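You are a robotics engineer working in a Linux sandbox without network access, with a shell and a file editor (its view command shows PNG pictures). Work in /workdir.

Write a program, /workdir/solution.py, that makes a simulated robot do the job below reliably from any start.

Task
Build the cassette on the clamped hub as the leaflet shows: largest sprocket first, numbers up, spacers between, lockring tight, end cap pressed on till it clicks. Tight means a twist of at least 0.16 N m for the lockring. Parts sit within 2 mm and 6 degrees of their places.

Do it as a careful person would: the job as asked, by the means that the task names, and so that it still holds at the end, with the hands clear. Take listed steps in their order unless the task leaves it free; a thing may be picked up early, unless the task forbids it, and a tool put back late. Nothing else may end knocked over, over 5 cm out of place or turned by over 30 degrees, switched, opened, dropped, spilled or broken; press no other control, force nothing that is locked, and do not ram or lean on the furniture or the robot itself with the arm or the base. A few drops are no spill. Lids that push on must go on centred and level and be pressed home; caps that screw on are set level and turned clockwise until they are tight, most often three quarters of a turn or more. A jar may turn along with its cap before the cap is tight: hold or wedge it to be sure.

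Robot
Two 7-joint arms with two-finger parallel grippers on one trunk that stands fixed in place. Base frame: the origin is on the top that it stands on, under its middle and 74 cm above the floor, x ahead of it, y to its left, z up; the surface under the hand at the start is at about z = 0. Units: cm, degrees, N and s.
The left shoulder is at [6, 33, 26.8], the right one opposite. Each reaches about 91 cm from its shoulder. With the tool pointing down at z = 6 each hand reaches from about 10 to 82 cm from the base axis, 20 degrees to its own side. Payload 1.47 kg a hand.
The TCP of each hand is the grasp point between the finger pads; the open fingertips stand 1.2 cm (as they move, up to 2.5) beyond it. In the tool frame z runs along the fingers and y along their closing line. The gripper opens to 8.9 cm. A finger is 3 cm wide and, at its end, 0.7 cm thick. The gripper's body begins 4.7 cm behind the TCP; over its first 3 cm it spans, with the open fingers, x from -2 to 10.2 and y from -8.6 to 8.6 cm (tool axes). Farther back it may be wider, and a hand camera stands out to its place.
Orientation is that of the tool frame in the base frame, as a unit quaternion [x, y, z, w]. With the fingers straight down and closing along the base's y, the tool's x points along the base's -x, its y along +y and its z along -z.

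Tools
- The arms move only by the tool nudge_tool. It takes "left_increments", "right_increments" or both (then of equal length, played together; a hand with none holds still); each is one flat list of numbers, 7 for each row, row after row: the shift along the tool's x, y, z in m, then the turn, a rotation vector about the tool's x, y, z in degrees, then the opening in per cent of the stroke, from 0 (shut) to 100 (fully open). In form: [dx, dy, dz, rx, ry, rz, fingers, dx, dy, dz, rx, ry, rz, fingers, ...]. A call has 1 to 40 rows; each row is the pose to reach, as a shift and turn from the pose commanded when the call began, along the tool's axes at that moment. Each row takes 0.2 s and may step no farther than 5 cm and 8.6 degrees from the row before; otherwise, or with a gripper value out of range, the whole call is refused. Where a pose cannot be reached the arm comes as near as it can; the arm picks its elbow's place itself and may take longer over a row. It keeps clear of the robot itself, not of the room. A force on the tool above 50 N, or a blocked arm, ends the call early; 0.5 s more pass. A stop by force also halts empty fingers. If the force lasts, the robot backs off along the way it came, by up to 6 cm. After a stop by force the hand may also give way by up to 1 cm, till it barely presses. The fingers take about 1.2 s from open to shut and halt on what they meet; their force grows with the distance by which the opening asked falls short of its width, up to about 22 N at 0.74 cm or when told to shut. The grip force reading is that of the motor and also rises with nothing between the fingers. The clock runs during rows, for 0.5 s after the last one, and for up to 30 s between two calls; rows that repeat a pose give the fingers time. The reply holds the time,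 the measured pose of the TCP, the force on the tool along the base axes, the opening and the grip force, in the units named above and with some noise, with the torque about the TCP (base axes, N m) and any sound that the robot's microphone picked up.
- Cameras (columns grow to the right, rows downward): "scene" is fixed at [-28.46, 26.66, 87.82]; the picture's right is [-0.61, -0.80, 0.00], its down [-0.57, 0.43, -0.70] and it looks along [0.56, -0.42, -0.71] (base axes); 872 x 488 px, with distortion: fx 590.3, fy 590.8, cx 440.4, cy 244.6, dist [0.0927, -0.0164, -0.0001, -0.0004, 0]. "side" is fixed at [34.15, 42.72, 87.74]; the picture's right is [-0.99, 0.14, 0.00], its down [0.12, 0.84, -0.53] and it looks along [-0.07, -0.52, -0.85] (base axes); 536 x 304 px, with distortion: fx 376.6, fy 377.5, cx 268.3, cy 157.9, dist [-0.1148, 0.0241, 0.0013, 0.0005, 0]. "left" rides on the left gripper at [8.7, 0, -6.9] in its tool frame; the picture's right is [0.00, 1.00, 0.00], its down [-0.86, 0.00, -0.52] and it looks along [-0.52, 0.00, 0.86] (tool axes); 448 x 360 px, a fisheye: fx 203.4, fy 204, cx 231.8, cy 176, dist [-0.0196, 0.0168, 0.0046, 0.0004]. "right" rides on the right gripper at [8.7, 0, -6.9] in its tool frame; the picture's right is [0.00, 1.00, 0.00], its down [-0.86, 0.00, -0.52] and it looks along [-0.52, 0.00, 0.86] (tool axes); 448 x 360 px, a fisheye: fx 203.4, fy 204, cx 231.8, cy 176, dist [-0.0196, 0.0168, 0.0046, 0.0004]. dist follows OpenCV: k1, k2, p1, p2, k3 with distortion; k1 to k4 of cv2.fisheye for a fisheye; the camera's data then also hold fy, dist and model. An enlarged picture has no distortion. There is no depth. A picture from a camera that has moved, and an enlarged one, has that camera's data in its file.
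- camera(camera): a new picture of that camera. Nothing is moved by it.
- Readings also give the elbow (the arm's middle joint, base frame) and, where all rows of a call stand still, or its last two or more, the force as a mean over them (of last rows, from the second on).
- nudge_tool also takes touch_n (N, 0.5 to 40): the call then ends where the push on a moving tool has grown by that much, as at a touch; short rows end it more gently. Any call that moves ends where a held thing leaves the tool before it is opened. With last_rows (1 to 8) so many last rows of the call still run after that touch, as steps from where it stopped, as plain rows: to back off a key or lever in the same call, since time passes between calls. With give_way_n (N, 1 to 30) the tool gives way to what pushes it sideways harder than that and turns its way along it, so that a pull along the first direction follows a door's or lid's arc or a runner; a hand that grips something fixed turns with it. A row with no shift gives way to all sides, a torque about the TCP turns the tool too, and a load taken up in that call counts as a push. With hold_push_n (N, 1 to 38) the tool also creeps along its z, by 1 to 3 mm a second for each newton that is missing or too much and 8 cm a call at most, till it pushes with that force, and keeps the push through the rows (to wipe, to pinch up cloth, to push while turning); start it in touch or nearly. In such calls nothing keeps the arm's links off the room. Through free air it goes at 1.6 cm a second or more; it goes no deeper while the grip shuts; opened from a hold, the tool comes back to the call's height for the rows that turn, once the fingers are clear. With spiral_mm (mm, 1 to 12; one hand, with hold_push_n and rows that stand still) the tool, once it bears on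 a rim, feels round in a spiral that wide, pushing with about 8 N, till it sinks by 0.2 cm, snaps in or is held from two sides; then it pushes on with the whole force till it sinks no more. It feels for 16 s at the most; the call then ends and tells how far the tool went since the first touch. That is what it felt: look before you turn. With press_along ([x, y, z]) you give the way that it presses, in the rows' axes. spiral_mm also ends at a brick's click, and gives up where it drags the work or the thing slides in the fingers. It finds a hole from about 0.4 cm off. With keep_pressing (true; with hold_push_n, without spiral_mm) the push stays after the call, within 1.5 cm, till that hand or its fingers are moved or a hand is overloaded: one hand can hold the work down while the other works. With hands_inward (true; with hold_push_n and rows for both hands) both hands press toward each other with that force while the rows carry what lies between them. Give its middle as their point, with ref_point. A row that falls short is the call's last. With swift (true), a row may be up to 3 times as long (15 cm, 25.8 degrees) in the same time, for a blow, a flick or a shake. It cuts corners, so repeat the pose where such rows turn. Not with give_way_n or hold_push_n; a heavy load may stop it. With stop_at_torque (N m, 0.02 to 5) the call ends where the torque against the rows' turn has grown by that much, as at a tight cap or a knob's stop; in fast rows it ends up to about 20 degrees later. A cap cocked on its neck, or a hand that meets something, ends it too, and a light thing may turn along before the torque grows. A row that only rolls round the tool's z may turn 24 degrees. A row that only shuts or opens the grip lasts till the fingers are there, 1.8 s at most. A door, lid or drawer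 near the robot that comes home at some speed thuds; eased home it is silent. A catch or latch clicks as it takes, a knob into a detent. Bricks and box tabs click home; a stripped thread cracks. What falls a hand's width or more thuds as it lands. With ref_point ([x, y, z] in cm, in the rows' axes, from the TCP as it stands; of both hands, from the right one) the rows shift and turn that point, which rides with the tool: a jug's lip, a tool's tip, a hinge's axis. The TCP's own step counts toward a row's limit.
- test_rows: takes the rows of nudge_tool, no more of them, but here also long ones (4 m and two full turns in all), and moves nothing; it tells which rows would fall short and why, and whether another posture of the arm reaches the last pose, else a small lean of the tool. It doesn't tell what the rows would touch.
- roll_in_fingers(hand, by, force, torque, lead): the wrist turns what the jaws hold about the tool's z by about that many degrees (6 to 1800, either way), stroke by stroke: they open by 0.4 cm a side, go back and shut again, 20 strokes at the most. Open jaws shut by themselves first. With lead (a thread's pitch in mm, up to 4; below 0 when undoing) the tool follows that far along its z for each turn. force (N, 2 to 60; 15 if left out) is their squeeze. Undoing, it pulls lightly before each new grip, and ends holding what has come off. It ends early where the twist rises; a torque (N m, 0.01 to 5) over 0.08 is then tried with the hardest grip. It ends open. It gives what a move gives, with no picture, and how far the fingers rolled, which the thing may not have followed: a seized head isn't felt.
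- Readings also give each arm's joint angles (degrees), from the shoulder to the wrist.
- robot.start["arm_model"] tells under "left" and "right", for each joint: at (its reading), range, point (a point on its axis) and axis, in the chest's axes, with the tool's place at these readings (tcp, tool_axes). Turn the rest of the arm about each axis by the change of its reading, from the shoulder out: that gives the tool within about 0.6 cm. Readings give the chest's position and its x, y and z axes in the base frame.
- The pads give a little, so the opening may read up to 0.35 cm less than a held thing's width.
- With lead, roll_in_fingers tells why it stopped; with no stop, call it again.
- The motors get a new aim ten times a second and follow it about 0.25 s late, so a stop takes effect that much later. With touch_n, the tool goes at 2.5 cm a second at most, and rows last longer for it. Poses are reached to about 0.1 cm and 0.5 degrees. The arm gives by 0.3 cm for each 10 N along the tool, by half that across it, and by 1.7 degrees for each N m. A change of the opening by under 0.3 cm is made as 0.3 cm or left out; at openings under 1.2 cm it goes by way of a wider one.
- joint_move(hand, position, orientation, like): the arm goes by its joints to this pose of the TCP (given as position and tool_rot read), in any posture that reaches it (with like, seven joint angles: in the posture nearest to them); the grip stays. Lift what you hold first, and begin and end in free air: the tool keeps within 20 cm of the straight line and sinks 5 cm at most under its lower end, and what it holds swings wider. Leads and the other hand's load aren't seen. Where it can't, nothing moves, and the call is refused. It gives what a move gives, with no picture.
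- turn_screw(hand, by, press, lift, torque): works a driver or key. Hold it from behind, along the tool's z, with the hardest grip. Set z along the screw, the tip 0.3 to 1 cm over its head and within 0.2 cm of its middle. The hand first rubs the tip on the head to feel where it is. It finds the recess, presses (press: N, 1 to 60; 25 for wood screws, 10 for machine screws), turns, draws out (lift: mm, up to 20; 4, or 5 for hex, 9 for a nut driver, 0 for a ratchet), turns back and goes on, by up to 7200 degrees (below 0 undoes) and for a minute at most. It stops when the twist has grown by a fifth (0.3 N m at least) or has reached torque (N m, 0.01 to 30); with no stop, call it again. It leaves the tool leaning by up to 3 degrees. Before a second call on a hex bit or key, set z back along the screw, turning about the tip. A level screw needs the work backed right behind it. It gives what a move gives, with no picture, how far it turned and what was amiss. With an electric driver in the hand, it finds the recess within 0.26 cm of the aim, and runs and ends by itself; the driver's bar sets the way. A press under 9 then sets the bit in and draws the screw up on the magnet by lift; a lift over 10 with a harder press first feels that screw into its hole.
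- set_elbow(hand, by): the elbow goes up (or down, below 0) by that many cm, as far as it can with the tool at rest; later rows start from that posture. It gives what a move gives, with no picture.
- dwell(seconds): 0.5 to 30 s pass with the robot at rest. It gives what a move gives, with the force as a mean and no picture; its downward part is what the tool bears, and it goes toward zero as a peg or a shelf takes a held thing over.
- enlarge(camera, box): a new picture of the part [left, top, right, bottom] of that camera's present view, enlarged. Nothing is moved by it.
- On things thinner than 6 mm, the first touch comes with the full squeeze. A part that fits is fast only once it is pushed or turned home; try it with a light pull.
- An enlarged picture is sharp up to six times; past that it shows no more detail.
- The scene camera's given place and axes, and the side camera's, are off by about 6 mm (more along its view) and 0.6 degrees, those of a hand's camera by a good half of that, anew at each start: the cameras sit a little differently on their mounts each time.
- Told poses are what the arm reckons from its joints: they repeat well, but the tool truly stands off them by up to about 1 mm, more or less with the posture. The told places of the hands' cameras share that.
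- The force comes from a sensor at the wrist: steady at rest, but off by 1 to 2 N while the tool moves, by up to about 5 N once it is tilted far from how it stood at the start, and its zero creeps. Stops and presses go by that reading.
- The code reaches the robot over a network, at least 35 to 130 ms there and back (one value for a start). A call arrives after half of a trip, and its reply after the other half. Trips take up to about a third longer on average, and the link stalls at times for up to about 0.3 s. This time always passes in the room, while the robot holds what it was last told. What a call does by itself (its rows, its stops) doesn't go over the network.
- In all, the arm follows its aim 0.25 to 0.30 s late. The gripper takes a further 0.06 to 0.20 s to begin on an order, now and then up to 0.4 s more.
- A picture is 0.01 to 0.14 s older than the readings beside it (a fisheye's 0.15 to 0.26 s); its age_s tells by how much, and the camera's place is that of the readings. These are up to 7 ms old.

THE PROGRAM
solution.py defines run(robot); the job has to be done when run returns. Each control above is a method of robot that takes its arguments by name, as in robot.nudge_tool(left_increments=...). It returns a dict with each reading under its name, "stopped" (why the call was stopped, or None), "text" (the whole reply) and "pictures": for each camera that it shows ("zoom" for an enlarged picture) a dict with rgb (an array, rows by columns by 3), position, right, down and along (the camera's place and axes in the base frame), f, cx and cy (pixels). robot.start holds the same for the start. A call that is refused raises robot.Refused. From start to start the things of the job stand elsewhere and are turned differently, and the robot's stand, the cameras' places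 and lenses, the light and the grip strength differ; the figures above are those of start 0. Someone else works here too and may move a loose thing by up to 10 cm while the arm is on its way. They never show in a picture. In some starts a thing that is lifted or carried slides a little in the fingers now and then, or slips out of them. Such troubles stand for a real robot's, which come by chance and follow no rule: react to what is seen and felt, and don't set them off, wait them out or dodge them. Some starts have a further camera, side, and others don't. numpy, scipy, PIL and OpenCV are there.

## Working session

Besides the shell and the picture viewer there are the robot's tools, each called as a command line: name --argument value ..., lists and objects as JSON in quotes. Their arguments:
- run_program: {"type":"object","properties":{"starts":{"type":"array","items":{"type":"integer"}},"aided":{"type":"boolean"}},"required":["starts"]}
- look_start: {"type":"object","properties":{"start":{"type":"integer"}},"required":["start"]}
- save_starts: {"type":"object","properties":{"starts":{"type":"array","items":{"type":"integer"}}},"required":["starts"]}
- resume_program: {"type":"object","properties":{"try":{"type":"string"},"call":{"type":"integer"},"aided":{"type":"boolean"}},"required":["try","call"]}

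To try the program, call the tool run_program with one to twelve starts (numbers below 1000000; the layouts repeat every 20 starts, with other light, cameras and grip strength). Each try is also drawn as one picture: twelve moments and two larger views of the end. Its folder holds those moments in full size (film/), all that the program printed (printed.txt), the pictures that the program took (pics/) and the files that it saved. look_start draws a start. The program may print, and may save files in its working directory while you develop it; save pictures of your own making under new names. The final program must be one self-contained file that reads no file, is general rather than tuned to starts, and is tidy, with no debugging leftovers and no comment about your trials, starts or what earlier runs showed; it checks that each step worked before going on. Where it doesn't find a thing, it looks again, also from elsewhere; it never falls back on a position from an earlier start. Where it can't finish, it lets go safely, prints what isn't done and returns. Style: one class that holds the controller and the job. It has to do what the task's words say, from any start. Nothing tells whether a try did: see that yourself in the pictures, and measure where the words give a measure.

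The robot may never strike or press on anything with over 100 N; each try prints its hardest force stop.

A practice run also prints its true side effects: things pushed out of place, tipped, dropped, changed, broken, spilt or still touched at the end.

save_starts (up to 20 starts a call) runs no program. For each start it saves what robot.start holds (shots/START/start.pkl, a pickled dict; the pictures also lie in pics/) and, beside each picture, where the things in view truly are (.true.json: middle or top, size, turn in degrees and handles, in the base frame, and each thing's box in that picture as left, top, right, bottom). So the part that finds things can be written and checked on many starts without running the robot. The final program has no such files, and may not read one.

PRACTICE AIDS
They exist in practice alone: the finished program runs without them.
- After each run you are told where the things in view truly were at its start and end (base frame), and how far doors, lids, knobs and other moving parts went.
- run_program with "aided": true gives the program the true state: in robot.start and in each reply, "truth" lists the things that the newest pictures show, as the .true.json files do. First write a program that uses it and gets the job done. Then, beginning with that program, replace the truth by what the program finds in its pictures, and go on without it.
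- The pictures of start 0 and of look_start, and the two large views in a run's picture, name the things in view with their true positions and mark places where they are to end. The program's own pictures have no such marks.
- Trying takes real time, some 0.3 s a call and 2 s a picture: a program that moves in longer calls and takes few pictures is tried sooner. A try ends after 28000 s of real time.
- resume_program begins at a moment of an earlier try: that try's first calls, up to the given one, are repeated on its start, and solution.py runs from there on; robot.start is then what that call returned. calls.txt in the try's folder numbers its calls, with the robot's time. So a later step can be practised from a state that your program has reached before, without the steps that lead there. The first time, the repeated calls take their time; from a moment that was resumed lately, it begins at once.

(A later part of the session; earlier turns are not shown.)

```bash
cd /workdir; cat src/p7_find.py src/p8_survey.py src/p8b_astray.py
```

```text
    # ------------------------------------------------------------------ finding things

    def hub_guesses(self, pictures):
        """Places where pictures from above show a bright flange over a blue vice, the likeliest first."""
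        step, score = 0.25, 0
        apart = np.linalg.norm(grid(4.5, step), axis=-1)
        flange, around, vice = (apart > 2.1) & (apart < 3.0), (apart > 3.3) & (apart < 4.2), apart < 4.5
        for picture in pictures:
            for z, mix, pattern in ((FLANGE_TOP, GREY, flange / flange.sum() - around / around.sum()),
                                    (1.0, BLUE, 2 * vice / vice.sum())):
                points, tone = self.plan_view(picture, level((28, 0), z), 27, step)
                score += cv2.filter2D(np.nan_to_num(tone @ mix - np.nanmedian(tone @ mix)), -1, pattern)
        return self.peaks(points * [1, 1, 0], np.where(points[..., 0] < 43, score, 0), 0.3, 4)

    def hub_model(self, xy, rise=0.0, flange=True):
        """The circles of the hub as seen from above; rise lifts them, to allow for the camera's height."""
        rings = [(0.855, 14.8, -1), (0.593, 16.1, 1), (0.5, AXLE_TOP, -1)] + [(FLANGE_RADIUS, FLANGE_TOP, -1)] * flange
        return np.vstack([circle(level(xy, z + rise), radius)[:, ::way] for radius, z, way in rings])

    def bare_hub(self, picture, guess):
        """The hub's axis and how much nearer it looks than it should, in a picture from above; None if not there."""
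        spots = level(guess, 0) + grid(1.5, 0.1).reshape(-1, 3)
        flange = circle(UP * FLANGE_TOP, FLANGE_RADIUS)[:, ::-1]
        spot = spots[self.support(picture, flange + spots[:, None, None], GREY, 0.2 * picture["f"] / 24).argmax()]
        values, _ = self.fit(picture, lambda v: flange + v, spot, GREY, 10)
        values, share = self.fit(picture, lambda v: self.hub_model(v, v[2]), values, GREY, 3)
        self.log('bare hub', values, share)  #DBG
        return values if share > 0.6 else None

    def spline_phase(self, picture, xy, rise):
        """The bearing of one of the hub's splines, from the bright spots that their ends make."""
        angles = np.arange(360)
        ring = np.array([1.565, 1.59])[:, None, None] * heading(angles) + level(xy, BODY_TOP + rise)
        tone = (sample(picture["tone"], self.project(picture, ring)) @ GREY).mean(0)
        return np.angle(tone @ np.exp(2j * np.pi * angles / SPLINE_PITCH), deg=True) * SPLINE_PITCH / 360

    def pegged_spacers(self, picture):
        """The top middles of the spacers that a picture shows on their pegs."""
        step, eye = 0.15, self.camera(picture)[0]
        points, tone = self.plan_view(picture, level(self.hub, PEG_TOP), 30, step)
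        grey = np.nan_to_num(tone @ GREY, nan=float(np.nanmean(tone)))
        apart = np.hypot(*np.mgrid[-17:18, -17:18]) * step
        pattern = -np.exp(-0.5 * ((apart - (SPACER_RADIUS + PEG_RADIUS) / 2) / 0.2) ** 2)
        score = cv2.matchTemplate(grey, pattern.astype(np.float32), cv2.TM_CCOEFF_NORMED)
        found = []
        for guess in self.peaks(points[17:-17, 17:-17], score, 0.5, 3.5):
            shape = np.vstack([silhouette(circle(guess, SPACER_RADIUS), SPACER_THICK, eye), circle(guess, PEG_RADIUS)[:, ::-1]])
            shift, share = self.fit(picture, lambda v: shape + level(v, 0), (0, 0), GREY, 2.5)
            if share > 0.6:
                found.append(guess + level(shift, 0))
        return found

    def rack_guesses(self, pictures):
        """Middles and yaws of the wooden boards that may be racks, nearest to the hub first."""
        step = 0.3
        views = [self.plan_view(picture, level(self.hub, RACK_TOP), 51, step) for picture in pictures]
        blue = np.ma.masked_invalid([tone @ BLUE for _, tone in views])
        wood = np.clip((np.ma.median(blue, (1, 2))[:, None, None] - blue) / 0.25, 0, 1).mean(0).filled(0)
        yaws, scores, points = np.arange(-45, 46, 3), [], views[0][0]
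        for yaw in yaws:
            out = (np.abs(grid(14.4, step) @ turn(UP, yaw))[..., :2] - RACK_HALF).max(-1)
            inside, margin = out < 0, (out > 0.2) & (out < 1.2)
            scores.append(cv2.filter2D(wood.astype(np.float32), -1, inside / inside.sum() - margin / margin.sum()))
        found = self.peaks(points, np.max(scores, 0), 0.35, 9)
        return [(p, yaws[np.argmax(scores, 0)[(points == p).all(-1)][0]])
                for p in sorted(found, key=lambda p: np.linalg.norm(p - self.hub))]

    def slots(self, picture, middle, yaw):
        """The floors of a rack's slots, each with the axes of a plate that stands in it with its number to the robot."""
        axes = turn(UP, yaw)
        corners = np.array([(1, -1, 0), (1, 1, 0), (-1, 1, 0), (-1, -1, 0)]) * (*RACK_HALF, 0)
        shape = silhouette(polygon(corners, 16), RACK_TOP, self.eye(picture, middle, axes))
        middle, axes, share = self.locate(picture, shape, middle, axes, BLUE, 2.4, 8, (0, 1, 5))
        self.log('rack', middle, bearing_of(axes[:, 0]), share)  #DBG
        standing = turn(axes[:, 1], 2) @ np.column_stack([-UP, -axes[:, 1], -axes[:, 0]])
        return [(level(middle + axes[:, 0] * (SLOT_PITCH * n - 0.35), SLOT_FLOOR), standing) for n in range(-2, 3)]

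    def showing(self, picture, k, middle, axes):
        """The edges of a standing plate that show above the rack, in its own axes."""
        shape = plate_edges(k, self.eye(picture, middle, axes))
        return shape[(shape @ axes[2] + middle[2]).min(1) > RACK_TOP]

    def standing_plate(self, picture, k, middle, axes, half):
        """Finds a plate that stands within half cm of a pose: its middle, its axes and how well it fits."""
        def settle(start, tried):
            shape = self.showing(picture, k, start, tried)
            start = self.locate(picture, shape @ tried.T, start, LEVEL, EITHER, half, free=(0, 1), reach=[3])[0]
            return self.locate(picture, shape, start, tried, EITHER, 0.1, 4, range(6), reach=(4, 2))

        side = np.cross(UP, axes[:, 2])
        found = max((settle(middle, turn(side, lean) @ axes) for lean in (-4, -2, 0, 2)), key=share_of)
        if found[2] < 0.6:
            rolled = [found[1] @ turn(UP, angle) for angle in range(0, 360, 3)]
            shapes = [self.showing(picture, k, found[0], a)[::2] @ a.T + found[0] for a in rolled]
            spots = (grid(0.3, 0.1) @ found[1].T).reshape(-1, 1, 1, 3)
            best = np.argmax([self.agreement(picture, shape + spots).max() for shape in shapes])
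            found = max(found, settle(found[0], rolled[best]), key=share_of)
        self.log('standing', k, found[0], found[0] - middle, np.degrees(found[1][:, 2] - axes[:, 2]), np.degrees(found[1][:, 0] - axes[:, 0]), found[2])  #DBG
        return found

    def find_plate(self, picture, k, middle, axes, half, swing, pinched_by=None):
        shape = plate_edges(k, self.eye(picture, middle, axes))
        if pinched_by:
            p, tool = self.pose(pinched_by)
            x, _, z = ((shape.mean(1) @ axes.T + middle - p) @ tool).T
            shape = shape[(np.abs(x) > 1.8) | (z > finger_reach(0) + 0.3)]
        return self.locate(picture, shape, middle, axes, EITHER, half, swing, range(6))

    def find_axle(self, picture):
        shape = self.hub_model(ORIGIN, flange=False)
        return self.locate(picture, shape, self.axis[picture["hand"]], LEVEL, GREY, 0.6, free=(0, 1), reach=[3])[0]

    def find_stack(self, hand):
        """The hub's axis for this hand: halfway between its calibration and what the stacked plates' rims show now."""
        guess = self.axis[hand]
        picture = self.snap(hand, level(guess, 11.5), 7.5)
        eye, rims = self.eye(picture, guess), []
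        for k, yaw in self.stacked.items():
            rim = rim_shape(k) @ turn(UP, yaw).T + UP * (seat(k) + PLATE_THICK / 2)
            rim = rim[unit(rim.mean(1)[:, :2]) @ unit(eye[:2]) > -0.35]
            rims += [rim, rim[flanks(rim, eye)] - UP * PLATE_THICK]
        axis, _, share = self.locate(picture, np.vstack(rims), guess, LEVEL, EITHER, 0.3, reach=[3])
        self.log('stack', axis - guess, share)  #DBG
        return level((axis + guess) / 2, axis[2]) if share > 0.25 else guess

    def spacer_shows(self, hand, middle):
        """Whether a hand's camera shows a level spacer round the splines, with the middle of its top at this place."""
        picture = self.coarsened(self.snap(hand, middle, 3.4), middle, 0.04)
        eye = self.eye(picture, middle)
        rim, heights = round_edges("pegged spacer", eye), np.linspace(middle[2], AXLE_TOP, 30)
        foot = rim.mean(1, keepdims=True)
        sight = foot + (eye - foot) * (heights[:, None] - middle[2] - foot[..., 2:]) / eye[2]
        shows = (np.linalg.norm(sight[..., :2], axis=2) > np.where(heights < BODY_TOP + 0.1, 1.85, 1.0)).all(1)
        if shows.sum() < 5:
            return False
        seen, _, share = self.locate(picture, rim[shows], middle, LEVEL, GREY, 0.15, free=(0, 1), reach=[3])
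        self.log('spacer shows', 'held' if not self.opening[hand] else 'free', middle[2], (seen - middle) @ self.pose(hand)[1], shows.sum(), share)  #DBG
        return share > 0.77 and np.linalg.norm(seen - middle) < 0.2

    def find_round(self, picture, name, top, half, axes=LEVEL, held=False):
        """Finds a round part whose top is within half cm of a place: that top, the part's axes and how well it fits."""
        picture = self.coarsened(picture, top, 0.07 if name == "lockring" else 0.025)
        shape = round_edges(name, self.eye(picture, top, axes))
        reach = (20, 8, 3) if held and half > 0.5 else (8, 3)
        return self.locate(picture, shape, top, axes, ROUND[name][3], half, free=range(5 if held else 3), reach=reach)

    def loose_guesses(self, picture, name):
        """Places on the bench near the hub where a picture may show this part, the likeliest first."""
        radius, _, _, mix, height, _ = ROUND[name]
        step = 0.15
        points, tone = self.plan_view(picture, level(self.hub, height * 0.7), 30, step)
        tone = np.nan_to_num(tone @ mix, nan=float(np.nanmedian(tone @ mix)))
        apart = np.linalg.norm(grid(radius + 1.5, step), axis=-1)
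        part = (apart < radius - 0.1) & (apart >= ROUND[name][1])
        around = (apart > radius + 0.5) & (apart < radius + 1.5)
        score = cv2.filter2D(tone, -1, around / around.sum() - part / part.sum())
        near = np.linalg.norm((points - self.hub)[..., :2], axis=-1)
        score[(near > 29) | (near < 4) | (points[..., 0] > self.hub[0] + 16)] = 0
        return [level(p, height) for p in self.peaks(points, score, 0.3, 3)]

    # ------------------------------------------------------------------ survey

    def find_hub(self):
        """Looks over the bench with both hands and checks the likeliest places of the hub from close by."""
        for x, y in ((27, 12), (33, 5)):
            for hand, eye in zip(HANDS, np.array([(x, y, 47.0), (x, -y, 47.0)])):
                self.park(OTHER[hand])
                self.look(hand, eye, level(eye, 0))
                self.wide.append(self.wide_snap(hand, level(eye, 0), 60))
            for guess in self.hub_guesses(self.wide)[:3]:
                self.look("right", level(guess, 34), guess)
                seen = self.bare_hub(self.snap("right", level(guess, 12), 4.5), guess)
                if seen is not None:
                    self.hub = level(seen, 0)
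                    self.boxes = self.room(self.hub)
                    return
        raise RuntimeError("the hub is not to be seen")

    def calibrate(self, hand):
        """Finds a camera's mount error and the hub's axis, from how hub and spacers look at two bearings."""
        self.park(OTHER[hand])
        close, bearings = [], range(0, 360, 20)
        for _ in range(5):
            bearing = self.look(hand, level(self.hub, 34), self.hub, bearings)
            bearings = range(bearing + 120, bearing + 241, 20)
            self.wide.append(self.wide_snap(hand, self.hub, 30))
            picture = self.snap(hand, level(self.hub, 12), 4.5)
            seen = self.bare_hub(picture, self.hub)
            if seen is not None:
                close.append((picture, self.project(picture, self.hub_model(seen, seen[2])[::12, 0])))
                self.phase = self.spline_phase(picture, seen, seen[2])
            if len(close) == 2:
                break
        else:
            raise RuntimeError("the hub does not show from above")
        rings, sightings = [], []
        for picture in self.wide:
            for ring in self.pegged_spacers(picture) if picture["hand"] == hand else []:
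                n = next((n for n, known in enumerate(rings) if np.linalg.norm(ring - known) < 2), len(rings))
                rings += [ring] * (n == len(rings))
                sightings.append((picture, n, self.project(picture, ring)))

        def misses(v):
            mount, axis, places = v[:6], v[6:8], v[8:].reshape(-1, 2)
            far = [(self.project(p, level(places[n], PEG_TOP), mount) - at) * 350 / p["f"] for p, n, at in sightings]
            near = [(self.project(p, self.hub_model(axis)[::12, 0], mount) - at) * 730 / p["f"] for p, at in close]
            return np.r_[np.ravel(far), np.ravel(near), mount[:3] / 0.5, mount[3:] / 0.4]

        guess = np.r_[np.zeros(6), self.hub[:2], np.reshape(rings, (-1, 3))[:, :2].ravel()]
        found = least_squares(misses, guess, loss="soft_l1").x
        self.mount[hand], self.axis[hand] = found[:6], level(found[6:8], 0)
        self.spacers = [level(xy, PEG_TOP) for xy in found[8:].reshape(-1, 2)]
        self.log('calib', hand, found[:8], self.phase, len(rings), len(sightings))  #DBG

    def rack_contents(self, pictures, middle, yaw, wanted):
        """A rack's slots, and for each one how much the pictures speak for each of the wanted plates."""
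        spots = grid(0.4, 0.1).reshape(-1, 1, 1, 3)

        def evidence(k, foot, axes):
            p = foot - axes[:, 0] * PLATES[k][1]
            return sum(self.support(picture, self.showing(picture, k, p, axes)[::2] @ axes.T + p + spots, EITHER).max()
                       ** 0.5 for picture in pictures)

        readings = [self.slots(picture, middle, yaw) for picture in pictures]
        return max(((slots, np.array([[evidence(k, *slot) for k in wanted] for slot in slots])) for slots in readings),
                   key=lambda reading: reading[1].max(1).sum())

    def find_racked(self, wide):
        """Finds the racks in wide pictures, then looks at each from two sides to tell which plate stands where."""
        wanted = [k for k in range(len(PLATES)) if k not in self.stacked]
        slots, scores = [], []
        guesses = [(p, yaw) for p, yaw in self.rack_guesses(wide) if np.linalg.norm(p - self.hub) > 15]
        for side in (1, -1):
            for middle, yaw in [(p, yaw) for p, yaw in guesses if (p - self.hub)[1] * side > 0][:1]:
                eyes = [level(middle + heading(yaw) * ahead, 38) for ahead in (9, -13)]
                pictures = [self.overview(eye, middle + 2 * UP, 15) for eye in eyes]
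                stands, score = self.rack_contents(pictures, middle, yaw, wanted)
                slots += stands
                scores += list(score)
        rows, columns = linear_sum_assignment(np.reshape(scores, (-1, len(wanted))), maximize=True)
        self.racked = {wanted[c]: (slots[r][0] - slots[r][1][:, 0] * PLATES[wanted[c]][1], slots[r][1])
                       for r, c in zip(rows, columns)}
        self.log('racked', [wanted[c] for c in columns], np.array([scores[r][c] for r, c in zip(rows, columns)], float))  #DBG

    def survey(self):
        self.wide = []
        for hand in HANDS:
            self.grip(hand, STROKE)
        self.find_hub()
        for hand in HANDS[::-1]:
            self.calibrate(hand)
        self.hub = (self.axis["left"] + self.axis["right"]) / 2
        self.find_racked(self.wide)

    def viewpoints(self):
        """Pictures of the bench round the hub from one place after another, beginning with another one each time."""
        places = np.array([(-10, 0, 40), (-4, 12, 40), (-4, -12, 40), (-14, 8, 32), (-14, -8, 32), (4, 0, 42)])
        for place in np.roll(places, -self.searches, 0):
            self.searches += 1
            try:
                picture = self.overview(self.hub + place, self.hub + place * [1, 1, 0] / 2, 28)
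            except RuntimeError:
                continue
            yield picture

    # ------------------------------------------------------------------ finding dropped parts

    def search(self, height):
        """Pictures in threes for depth: first of the place where a part went missing, then of the whole bench."""
        missed = self.hub if self.missed is None else self.missed
        bench = [self.hub + (x, y, 0) for x in (5, -10) for y in (-20, 0, 20)]
        bench.sort(key=lambda place: np.linalg.norm(place - missed))
        for place, aside in [(missed, (7, 0)), (missed, (-12, 0))] + [(place, (0, 0)) for place in bench]:
            eye, target = level(place[:2] + aside, height), level(place, 3)
            poses = [self.camera_pose(eye, target, b) for b in range(0, 360, 20)]
            steps = np.array([ORIGIN, *CAMERA_AXES.T[:2]]) * height / 8
            tracks = [[(p + axes @ step, axes) for step in steps] for p, axes in poses]
            try:
                hand, n = self.send(tracks, STROKE)
            except RuntimeError:
                continue
            pictures = []
            for pose in tracks[n]:
                self.glide(hand, [pose], rest=2)
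                pictures.append(self.wide_snap(hand, target, height / 2))
            yield pictures

    def relief(self, pictures):
        """The height of what each edge pixel of the first picture shows, from how it shifts in the others."""
        details = [np.tanh((p["tone"] - cv2.GaussianBlur(p["tone"], (0, 0), 2.5)) / 0.1) for p in pictures]
        pixels, heights = np.indices(details[0].shape[1::-1]).T, np.arange(-1, 17, 0.25)
        misses = []
        for z in heights:
            points = self.on_level(pictures[0], pixels, z)
            miss = sum(np.abs(sample(detail, self.project(picture, points)) - details[0]).sum(2)
                       for picture, detail in zip(pictures[1:], details[1:]))
            misses.append(cv2.GaussianBlur(miss, (0, 0), 1.5))
        sure = np.median(misses, 0) - np.min(misses, 0) > 1.0
        return np.where(sure, heights[np.argmin(misses, 0)], np.nan).astype(np.float32)

    def hoops(self, pictures, outer, inner):
        """Middles and axes of the likeliest flat parts with edges at two radii, from circles through edge points."""
        relief = self.relief(pictures)
        rows, columns = self.rng.permutation(np.argwhere(np.isfinite(relief)))[:3000].T
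        points = self.on_level(pictures[0], np.c_[columns, rows], relief[rows, columns])
        i, j = np.nonzero(np.abs(cdist(points, points) / outer - 1.55) < 0.5)
        a, b = points[j] - points[i], points[np.roll(j, 1)] - points[i]
        normals = np.cross(a, b) + 1e-9
        spokes = np.cross((a ** 2).sum(1, keepdims=True) * b - (b ** 2).sum(1, keepdims=True) * a, normals)
        spokes /= 2 * (normals ** 2).sum(1, keepdims=True)
        fits = np.flatnonzero(np.abs(np.linalg.norm(spokes, axis=1) - outer) < 0.2)
        fits = self.rng.permutation(fits)[:40000]
        middles, spokes = (points[i] + spokes)[fits], unit(spokes[fits])
        normals = unit(normals[fits] * np.sign(normals[fits, 2:]))
        axes = np.stack([spokes, np.cross(normals, spokes), normals], 2)
        score = 0
        for radius, weight in ((outer, 1), (inner, 0.5), (outer + 1.2, -0.7)):
            edge = middles[:, None] + circle(ORIGIN, radius, 32)[:, 0] @ axes.transpose(0, 2, 1)
            off = np.abs(sample(relief, self.project(pictures[0], edge)) - edge[..., 2])
            score += weight * np.nan_to_num(np.maximum(1 - off / 0.8, 0)).mean(1)
        for _ in range(22):
            best = score.argmax()
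            yield middles[best], axes[best]
            score[np.linalg.norm(middles - middles[best], axis=1) < 1] = -1

    def number_shows(self, picture, k, middle, axes):
        """Whether a sprocket's near face bears its number: a dark patch near the rim, at the end of a spoke."""
        radius = max(PLATES[k][1] - 0.92, 1.93)
        angles = np.arange(20, 360, SPLINE_PITCH)[:, None] + np.degrees(np.linspace(-0.8, 0.8, 36) / radius)
        band = np.multiply.outer(radius + np.linspace(-0.1, 0.1, 7), heading(angles))
        tones = sample(picture["tone"], self.project(picture, middle + (band + UP * PLATE_THICK / 2) @ axes.T)) @ GREY
        before, left, right, after = np.moveaxis(tones.mean(0).reshape(-1, 4, 9).mean(2), 1, 0)
        dark = np.nan_to_num(np.minimum(before, after) - np.maximum(left, right))
        self.log('number', k, dark)  #DBG
        return dark.max() > 0.045

    def stray_plate(self, k):
        """The middle and axes of a plate that may lie or stand anywhere; both None if it is not found."""
        for pictures in self.search(40):
            found = [(ORIGIN, LEVEL, 0)]
            guesses = list(self.hoops(pictures, PLATES[k][1] - 0.3 * (k > 0), 1.8))
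            for middle, axes in guesses + axle_poses(k, self.hub, LEVEL, 60, [17]):
                shape = plate_edges(k, self.eye(pictures[0], middle, axes))
                middle, axes, _ = self.locate(pictures[0], shape, middle, axes, EITHER, 0.5, 180, range(6), (3, 2))
                edges = shape @ axes.T + middle
                if edges[..., 2].min() > -0.8:
                    found.append((middle, axes, np.mean([self.agreement(picture, edges) for picture in pictures])))
            middle, axes, share = max(found, key=share_of)
            self.log('stray', k, middle, np.degrees(np.arccos(axes[2, 2])), share)  #DBG
            if share > 0.33:
                return middle, axes
        return None, None

    def stray_spacer(self):
        """The middle of the top and the axes of a spacer that is off its peg or askew on it; None if none is found."""
        for pictures in self.search(28):
            found = [(ORIGIN, LEVEL, 0)]
            for middle, axes in self.hoops(pictures, SPACER_RADIUS, SPACER_BORE):
                top, axes, _ = self.find_round(pictures[0], "spacer", middle, 0.3, axes, True)
                shapes = [round_edges("spacer", self.eye(p, top, axes)) @ axes.T + top for p in pictures]
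                pegged = axes[2, 2] > 0.98 and abs(top[2] - PEG_TOP) < 0.5
                if not pegged and -0.3 < top[2] < 9:
                    found.append((top, axes, np.mean([self.support(*pair, GREY) for pair in zip(pictures, shapes)])))
            top, axes, share = max(found, key=share_of)
            self.log('stray spacer', top, np.degrees(np.arccos(axes[2, 2])), share)  #DBG
            if share > 0.6:
                return top, axes
        return None
```

```bash
cd /workdir; cat src/p9_plate.py
```

```text
    # ------------------------------------------------------------------ plates

    @staticmethod
    def bite(k):
        """How far from a plate's middle the TCP holds it: deep, but clear of the hub if the plate is fed that way."""
        return finger_reach(0) + (0.6 if k >= FIRST_SMALL else max(2.3, PLATES[k][1] - 4.5))

    def pick_track(self, k, lean, flip):
        middle, plate = self.racked[k]
        face = plate[:, 2]
        rise = unit(UP - face * face[2])
        along = turn(face, lean) @ -rise
        grasp, clear = middle - along * self.bite(k), middle - along * (PLATES[k][1] + finger_reach(0) + 1.5)
        way = [clear - along * 3 - face * 6, clear, grasp, grasp + rise * 2.5, grasp + rise * 2.5 - along * 5.5]
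        return [(p, tool_frame(along, flip * face)) for p in way]

    def feed_track(self, hand, k, bearing, flip):
        """The poses that hold a pinched plate over the hub from this side, numbers up, lower it and leave it."""
        along = turn(np.cross(heading(bearing), UP), 5 if k else 8) @ -heading(bearing)
        axes = tool_frame(along, flip * unit(UP - along * along[2]))
        heights = (22, 21) if k >= FIRST_SMALL else (20, FEED_DEPTH)
        high, low = (level(self.axis[hand], z) - along * self.bite(k) for z in heights)
        return [(high, axes), (low, axes), (low - along * 6, axes)]

    def mismatch(self, k, plate):
        """The turn that brings the notches of a plate with these axes over the splines."""
        return wrap(self.phase - bearing_of(plate[:, 0]), SPLINE_PITCH) if k else 0.0

    def feeds(self, hand, k, flip, held):
        """The tracks that feed a plate with these axes in the tool frame, and what its notches make each one cost."""
        tracks = [self.feed_track(hand, k, bearing if hand == "left" else -bearing, flip) for bearing in FEED_BEARINGS]
        turns = np.array([self.mismatch(k, track[0][1] @ held) for track in tracks])
        return tracks, 60 * np.maximum(np.abs(turns) - 5, 0) * (k < FIRST_SMALL)

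    def choose_pinch(self, k):
        """Sends a hand to the pinch that suits both the rack and the hub; gives the hand, the lean and the flip."""
        holds = [(lean, flip) for lean in range(-50, 51, 10) for flip in (1, -1)]
        tracks, extra = [self.pick_track(k, *hold) for hold in holds], {}
        for hand in HANDS:
            costs = {flip: self.costs(hand, self.feeds(hand, k, flip, LEVEL)[0], 1) for flip in (1, -1)}
            extra[hand] = np.array([
                2 * abs(lean) + (costs[flip] + self.feeds(hand, k, flip, track[0][1].T @ self.racked[k][1])[1]).min()
                for (lean, flip), track in zip(holds, tracks)])
        hand, n = self.send(tracks, 1.9, extra)
        self.log('hold', k, hand, holds[n])  #DBG
        return hand, *holds[n]

    def sight_plate(self, hand, k):
        """Takes a last look at a racked plate, and forgets its place if it is not there.

        A plate that is gripped while it leans wedges in its slot, so the pose that is kept is the upright one.
        """
        self.missed, axes = self.racked.pop(k)
        picture = self.snap(hand, self.missed, PLATES[k][1] + 2)
        middle, axes, share = self.standing_plate(picture, k, self.missed, axes, 1.5)
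        if share < (0.55 if k else 0.4):
            raise RuntimeError("the plate is not in its slot")
        righting = turn(np.cross(UP, axes[:, 2]), np.degrees(axes[2, 2]))
        height = middle[2] - (SLOT_FLOOR + RACK_TOP) / 2
        self.racked[k] = middle + (UP - UP @ righting) * height, righting @ axes

    def reslot(self, k):
        """Takes a small sprocket that is too near an arm's column by its rim and stands it two slots farther off."""
        across = rim_width(k)

        def track(lean, flip):
            middle, plate = self.racked[k]
            face = unit(plate[:, 2] * [1, 1, 0])
            along, low = (turn(np.cross(face, UP), lean) @ v for v in (-UP, -face))
            grasp = middle + along * (0.3 - finger_reach(across)) - low * 0.5
            way = [-along * 8, -along * 5, ORIGIN, UP * 2.5, UP * 2.5 - face * 2 * SLOT_PITCH]
            return [(grasp + p, tool_frame(along, flip * np.cross(UP, face))) for p in way]

        holds = [(lean, flip) for lean in (45, 50, 55) for flip in (1, -1)]
        hand, n = self.send([track(*hold) for hold in holds], across + 1.2)
        self.sight_plate(hand, k)
        way, (middle, plate) = track(*holds[n]), self.racked.pop(k)
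        self.pick(hand, way, across - 0.5, across + 0.4)
        top, axes = way[-1]
        for aside in sorted(np.linspace(-0.28, 0.28, 9), key=abs):
            goal = top + plate[:, 2] * aside - UP * 2.5
            self.glide(hand, [(goal + UP * 2.2, axes), (goal, axes)], step=0.5, touch_n=4)
            if self.pose(hand)[0][2] < goal[2] + 0.9:
                break
        else:
            raise RuntimeError("the sprocket does not go into the other slot")
        self.let_go(hand, across + 1.2)
        self.shift(hand, -7 * axes[:, 2])
        self.racked[k] = middle + goal - way[2][0], plate

    def carry(self, hand, k, offset, held):
        """Notes the room that a held plate takes up."""
        rim = heading(np.arange(0, 360, 30)) @ held.T * (PLATES[k][1] - 1) + offset
        self.load[hand] = np.c_[rim, np.full(len(rim), 1.3)]

    def take_plate(self, k):
        """Pinches a racked plate; gives the hand and the plate's pose in its tool frame."""
        try:
            hand, lean, flip = self.choose_pinch(k)
        except RuntimeError:
            if k < FIRST_SMALL or self.racked[k][0][0] > self.hub[0] - 3:
                raise
            self.reslot(k)
            hand, lean, flip = self.choose_pinch(k)
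        self.sight_plate(hand, k)
        track = self.pick_track(k, lean, flip)
        offset, held = UP * self.bite(k), track[2][1].T @ self.racked.pop(k)[1]
        self.pick(hand, track, 0.04, 0.5)
        self.carry(hand, k, offset, held)
        return hand, offset, held

    @staticmethod
    def edge_track(k, middle, plate, angle, side, lean):
        """The way to take a lying plate between its bore and its rim, with the lower corners of leaning fingers."""
        out, face, radius = plate @ heading(angle), plate[:, 2], PLATES[k][1]
        depth, bore = 0.25 if face[2] > 0.995 else 0.55, 1.65 if k else 2.0
        square = tool_frame(-face, side * out)
        axes = turn(side * out, lean) @ square
        corner = middle + out * (radius + bore) / 2 - square[:, 0] * (depth - 0.1) / np.tan(np.radians(2 * lean))
        grasp = corner - face * depth + axes @ (1.5, 0, -finger_reach(radius - bore))
        way = (-9 * axes[:, 2], -2.5 * axes[:, 2], ORIGIN, 2.5 * UP, 7 * UP + 2 * face)
        return [(grasp + p, axes) for p in way]

    def offers(self, hand, k, side, lean):
        """The poses in which a hand that has a plate by its edge holds it level over the hub for the other hand."""
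        angles = np.arange(80, 131, 10) * (1 if hand == "left" else -1)
        return [self.edge_track(k, level(self.hub, 23), LEVEL, angle, side, lean)[2:3] for angle in angles]

    def take_lying(self, k, middle, plate):
        """Takes a plate that lies or leans somewhere by its edge and holds it level over the hub.

        Gives the hand and the plate's pose in its tool frame, with the plate's z on the side of its number.
        """
        teeth, radius = PLATES[k]
        picture = self.overview(middle + 26 * unit(plate[:, 2] + UP), middle, radius + 1.5)
        middle, plate, _ = self.locate(picture, plate_edges(k, self.eye(picture, middle, plate)), middle, plate, EITHER,
                                       0.4, 180, range(6), (4, 2))
        face_up = not teeth or self.number_shows(picture, k, middle, plate)
        angles = 90 + np.arange(0.5, teeth or 24, 1 + (teeth > 20)) * 360 / (teeth or 24)
        grips = [(side, lean) for side in (1, -1) for lean in ((15,) if plate[2, 2] > 0.995 else (25, 40))]
        holds = [(angle, *grip) for angle in angles for grip in grips]
        tracks = [self.edge_track(k, middle, plate, *hold) for hold in holds]
        fingers = np.array([p + np.array([(0, y, z) for y in (-1, 1) for z in (-1, 1)]) * (0, radius / 2, 1) @ axes.T
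                            for p, axes in (track[2] for track in tracks)])
        cramped = 60 * np.maximum(1 - drum_gap(fingers, 1.5, self.drums()), 0)
        steep = np.array([100 * (1 + track[2][1][2, 2]) for track in tracks])
        extra = {hand: cramped + steep + np.tile([self.costs(hand, self.offers(hand, k, *grip), radius).min()
                                                   for grip in grips], len(angles)) for hand in HANDS}
        hand, n = self.send(tracks, radius - 0.8, extra)
        self.glide(hand, tracks[n][1:2])
        picture = self.snap(hand, middle, radius + 1)
        middle, plate, share = self.find_plate(picture, k, middle, plate, 0.4, 2)
        self.log('lying', k, hand, holds[n], middle, np.degrees(np.arccos(plate[2, 2])), share, face_up, cramped[n], extra[hand][n])  #DBG
        if share < 0.3:
            raise RuntimeError("the plate is not where it was seen")
        track = self.edge_track(k, middle, plate, *holds[n])
        self.pick(hand, track, radius - 2.5, radius - 1.2, 0.9)
        offset, held = (middle - track[2][0]) @ track[2][1], track[2][1].T @ plate
        self.carry(hand, k, offset, held)
        self.go(hand, self.offers(hand, k, *holds[n][1:]))
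        offset, held, _ = self.plate_in_hand(hand, hand, k, offset, held, rough=True)
        return hand, offset, held if face_up else held @ turn(heading(40 * (teeth % 2)), 180)

    def pass_to_pinch(self, k, giver, offset, held):
        """The other hand pinches a plate that is held by its edge; gives that hand and the plate's pose in its frame."""
        hand, (p, axes), opening = OTHER[giver], self.pose(giver), self.width(giver) + 0.8
        middle, plate = p + axes @ offset, axes @ held
        toward = unit(axes @ np.r_[0, -offset[1], 0])
        toward = unit(toward - plate[:, 2] * (toward @ plate[:, 2]))
        tools = [tool_frame(turn(plate[:, 2], swing) @ toward, flip * plate[:, 2])
                 for swing in range(-45, 46, 15) for flip in (1, -1)]
        tracks = [[(middle - tool[:, 2] * (PLATES[k][1] + away), tool) for away in (7, 4.5)] for tool in tools]
        self.grip(hand, 1.9)
        tool = tools[self.go(hand, tracks)]
        self.close_on(hand, (middle - tool[:, 2] * self.bite(k), tool), 0.04, 0.5)
        self.let_go(giver, opening)
        self.shift(giver, -7 * axes[:, 2])
        self.carry(hand, k, UP * self.bite(k), tool.T @ plate)
        self.park(giver)
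        return hand, UP * self.bite(k), tool.T @ plate

    def fetch_plate(self, k, middle, plate):
        """Pinches a plate, in its slot or where it was seen astray; gives the hand and the plate's pose in its frame."""
        if k not in self.racked:
            if plate is not None and plate[2, 2] > 0.13:
                return self.pass_to_pinch(k, *self.take_lying(k, middle, plate))
            self.find_racked(list(islice(self.viewpoints(), 3)))
            if plate is not None:
                self.racked[k] = middle, plate @ turn(heading(40 * (PLATES[k][0] % 2)), 180 * (plate[0, 2] > 0))
        if k not in self.racked:
            raise RuntimeError("the plate is not to be seen")
        return self.take_plate(k)

    def plate_in_hand(self, viewer, hand, k, offset, held, rough):
        """Where a plate sits in a hand, as the viewer's camera sees it: its pose in the tool frame and the picture."""
        (p, axes), pinched_by = self.pose(hand), hand if hand != viewer else None
        for half, swing in ((0.2, 2), (1.2, 12), (3.2, 30))[rough:]:
            picture = self.snap(viewer, p + axes @ offset, PLATES[k][1] + max(1, half))
            middle, plate, _ = self.find_plate(picture, k, p + axes @ offset, axes @ held, half, swing, pinched_by)
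            middle, plate, share = self.find_plate(picture, k, middle, plate, 0.05, 0, pinched_by)
            self.log('in hand', k, 'slide', (middle - p) @ axes - offset, np.degrees(Rotation.from_matrix(axes.T @ plate @ held.T).as_rotvec()), share)  #DBG
            if share > 0.4:
                return (middle - p) @ axes, axes.T @ plate, picture
        raise RuntimeError("the plate does not show in the fingers")

    def release_plate(self, hand, k):
        self.let_go(hand, 0.8)
        self.shift(hand, self.aim[hand][1][:, 2] * (self.bite(k) - PLATES[k][1] - 3.6), step=1)

    def feed_plate(self, k, hand, offset, held):
        """Lines a pinched plate up under the other hand's camera, starts it on the splines and lets it slide."""
        viewer = OTHER[hand]
        self.shift(hand, -2.7 * UP, rest=0)
        self.grip(viewer, STROKE)
        self.look(viewer, level(self.axis[viewer], 36), self.axis[viewer])
        for n, twist in enumerate((0, *TWISTS)):
            offset, held, picture = self.plate_in_hand(viewer, hand, k, offset, held, rough=n == 0)
            axle, axes = self.find_axle(picture), self.pose(hand)[1]
            self.log('feed', k, self.pose(hand)[0] + axes @ offset - axle, self.mismatch(k, axes @ held))  #DBG
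            axes = turn(UP, self.mismatch(k, axes @ held) + twist) @ axes
            if n == 0:
                self.glide(hand, [(level(axle, 17.3) - axes @ offset, axes)], rest=0)
            self.glide(hand, [(level(axle, 15.2 if n else 15.7) - axes @ offset, axes)], touch_n=4)
            if n and self.thread(hand, offset, level(axle, FEED_DEPTH), axes, BODY_TOP - 0.25):
                break
            if n:
                self.glide(hand, [(level(axle, 15.7) - axes @ offset, axes)])
        else:
            raise RuntimeError("the plate does not go onto the splines")
        self.shift(hand, UP * (FEED_DEPTH - (self.aim[hand][0] + axes @ offset)[2]), rest=0)
        self.stacked[k] = bearing_of((axes @ held)[:, 0])
        self.release_plate(hand, k)
        self.shift(hand, 5 * UP, rest=0)

    def hand_over(self, k, giver, offset, held):
        """The other hand takes a pinched sprocket by its rim; gives the sprocket's pose in its tool frame."""
        hand, across = OTHER[giver], rim_width(k)
        self.shift(giver, -UP, rest=0)

        def track():
            p, axes = self.pose(giver)
            plate, away = axes @ held, bearing_of(held[2])
            tool = tool_frame(-plate[:, 2], plate @ heading(away + 90 - wrap(away, 360 / PLATES[k][0])))
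            return [(p + axes @ offset + plate[:, 2] * (finger_reach(across) + z), tool) for z in (5, 1.5, -0.35)]

        self.grip(hand, min(STROKE, across + 1.6))
        load, self.load[giver] = self.load[giver], NO_LOAD
        try:
            self.go(hand, [track()])
            offset, held, _ = self.plate_in_hand(hand, giver, k, offset, held, rough=True)
            self.glide(hand, track()[1:2], touch_n=5)
            offset, held, _ = self.plate_in_hand(hand, giver, k, offset, held, rough=False)
            self.close_on(hand, track()[2], across - 0.45, across + 0.45)
        finally:
            self.load[giver] = load
        (p, axes), (q, others) = self.pose(hand), self.pose(giver)
        self.release_plate(giver, k)
        self.park(giver)
        return (q + others @ offset - p) @ axes, axes.T @ others @ held

    def lower_plate(self, k, hand, offset, held):
        """Sets a sprocket that is held by its rim on the splines."""
        for n, twist in enumerate((0, *TWISTS)):
            with suppress(RuntimeError):
                offset, held, _ = self.plate_in_hand(hand, hand, k, offset, held, rough=False)
            axis, plate = self.find_stack(hand), self.pose(hand)[1] @ held
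            yaw = bearing_of(plate[:, 0]) + self.mismatch(k, plate)
            axes = turn(UP, yaw + twist) @ held.T
            self.glide(hand, [(level(axis, 15.2 if n else 17.0) - axes @ offset, axes)], touch_n=5)
            home, limit = axis + UP * (seat(k) - 0.3), axis[2] + seat(k) + min(0.5, BODY_TOP - 0.1 - seat(k))
            if n and self.thread(hand, offset, home, axes, limit) or n == len(TWISTS):
                break
            if n:
                self.glide(hand, [(level(axis, 17.0) - axes @ offset, axes)])
        self.stacked[k] = yaw
        self.let_go(hand, min(STROKE, rim_width(k) + 0.9))
        self.glide(hand, [(level(self.aim[hand][0], 22), axes)])

    def hub_tracks(self, hand, heights, bearings=range(0, 360, 20)):
        return [[(level(self.axis[hand], z), upright(b)) for z in heights] for b in bearings]

    def press(self, hand, top, opening, force=6, rub=None, bearings=range(0, 360, 20)):
        """Presses down with a fingertip on each side of the axle; gives how far above top the tips were stopped.

        rub is a shift and a twist through which the fingertips drag what they press on, with a wiggle at the end.
        """
        self.park(OTHER[hand])
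        self.grip(hand, opening)
        reach = finger_reach(opening)
        tracks = self.hub_tracks(hand, (22, max(16, top + 1) + reach, top + reach - 0.06 * force), bearings)
        track = tracks[self.go(hand, tracks)]
        self.glide(hand, track[1:2], rest=0)
        self.glide(hand, track[2:], step=0.4, touch_n=force)
        if rub is not None:
            p, axes = self.aim[hand]
            way = [(p + rub[0] + a / 5000 * heading(a), turn(UP, rub[1] + 3 * heading(a / 2)[1]) @ axes)
                   for a in range(0, 721, 40)]
            self.glide(hand, way, step=0.1, spin=2, hold_push_n=4)
            self.shift(hand, 0.5 * UP)
            self.glide(hand, [(level(self.aim[hand][0], track[2][0][2]), self.aim[hand][1])], step=0.3, touch_n=force)
        height = self.pose(hand)[0][2] - reach - top
        self.log('press', top, height, rub)  #DBG
        self.glide(hand, [(level(self.aim[hand][0], 20), self.aim[hand][1])])
        return height

    def plate_on_hub(self, hand, k):
        """How a plate lies on the hub: its middle from the axle's foot and its axes; None if it does not show."""
        self.grip(hand, STROKE)
        self.look(hand, level(self.axis[hand], 36), self.axis[hand])
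        picture = self.snap(hand, level(self.hub, seat(k)), PLATES[k][1] + 1.6)
        axle = self.find_axle(picture)
        poses = axle_poses(k, axle, turn(UP, self.stacked[k]), 30, (10, 25))
        middle, plate, share = max((self.find_plate(picture, k, *pose, 0.5, 20) for pose in poses), key=share_of)
        self.log('on hub', k, middle - level(axle, seat(k)), np.degrees(plate[:2, 2]), self.mismatch(k, plate), share)  #DBG
        if share < 0.35:
            return None
        self.stacked[k] = bearing_of(plate[:, 0])
        return middle - axle, plate

    def seat_plate(self, hand, k):
        """Presses a plate home; where it stays high, drags it to where the camera says that it belongs."""
        top, rub = seat(k) + PLATE_THICK / 2, None
        for n in range(6):
            height = self.press(hand, top, 3.9 if k else 5.5, 6 + n, rub, range(70 * n, 70 * n + (60 if n else 360), 20))
            if height < 0.14:
                return
            seen = self.plate_on_hub(hand, k)
            rub = (-level(seen[0], 0), self.mismatch(k, seen[1])) if seen else (ORIGIN, 12 * (-1) ** n)
            if height < 0.24 and np.linalg.norm(rub[0]) < (0.12 if k else 0.3) and abs(rub[1]) < 3:
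                return
        raise RuntimeError("the plate does not go home")

    def fit_plate(self, k):
        middle, plate = (None, None) if k in self.racked or k in self.stacked else self.stray_plate(k)
        if plate is not None and np.linalg.norm((middle - self.hub)[:2]) < 1.7:
            self.stacked[k] = bearing_of(plate[:, 0])
        hand = self.nearer_hand()
        if k not in self.stacked:
            giver, offset, held = self.fetch_plate(k, middle, plate)
            self.go(giver, *self.feeds(giver, k, np.sign(held[1, 2]), held))
            hand = OTHER[giver]
            if k < FIRST_SMALL:
                self.feed_plate(k, giver, offset, held)
            else:
                self.lower_plate(k, hand, *self.hand_over(k, giver, offset, held))
        self.seat_plate(hand, k)

    def nearer_hand(self):
        return min(HANDS, key=lambda hand: np.linalg.norm(self.pose(hand)[0] - self.hub))
```

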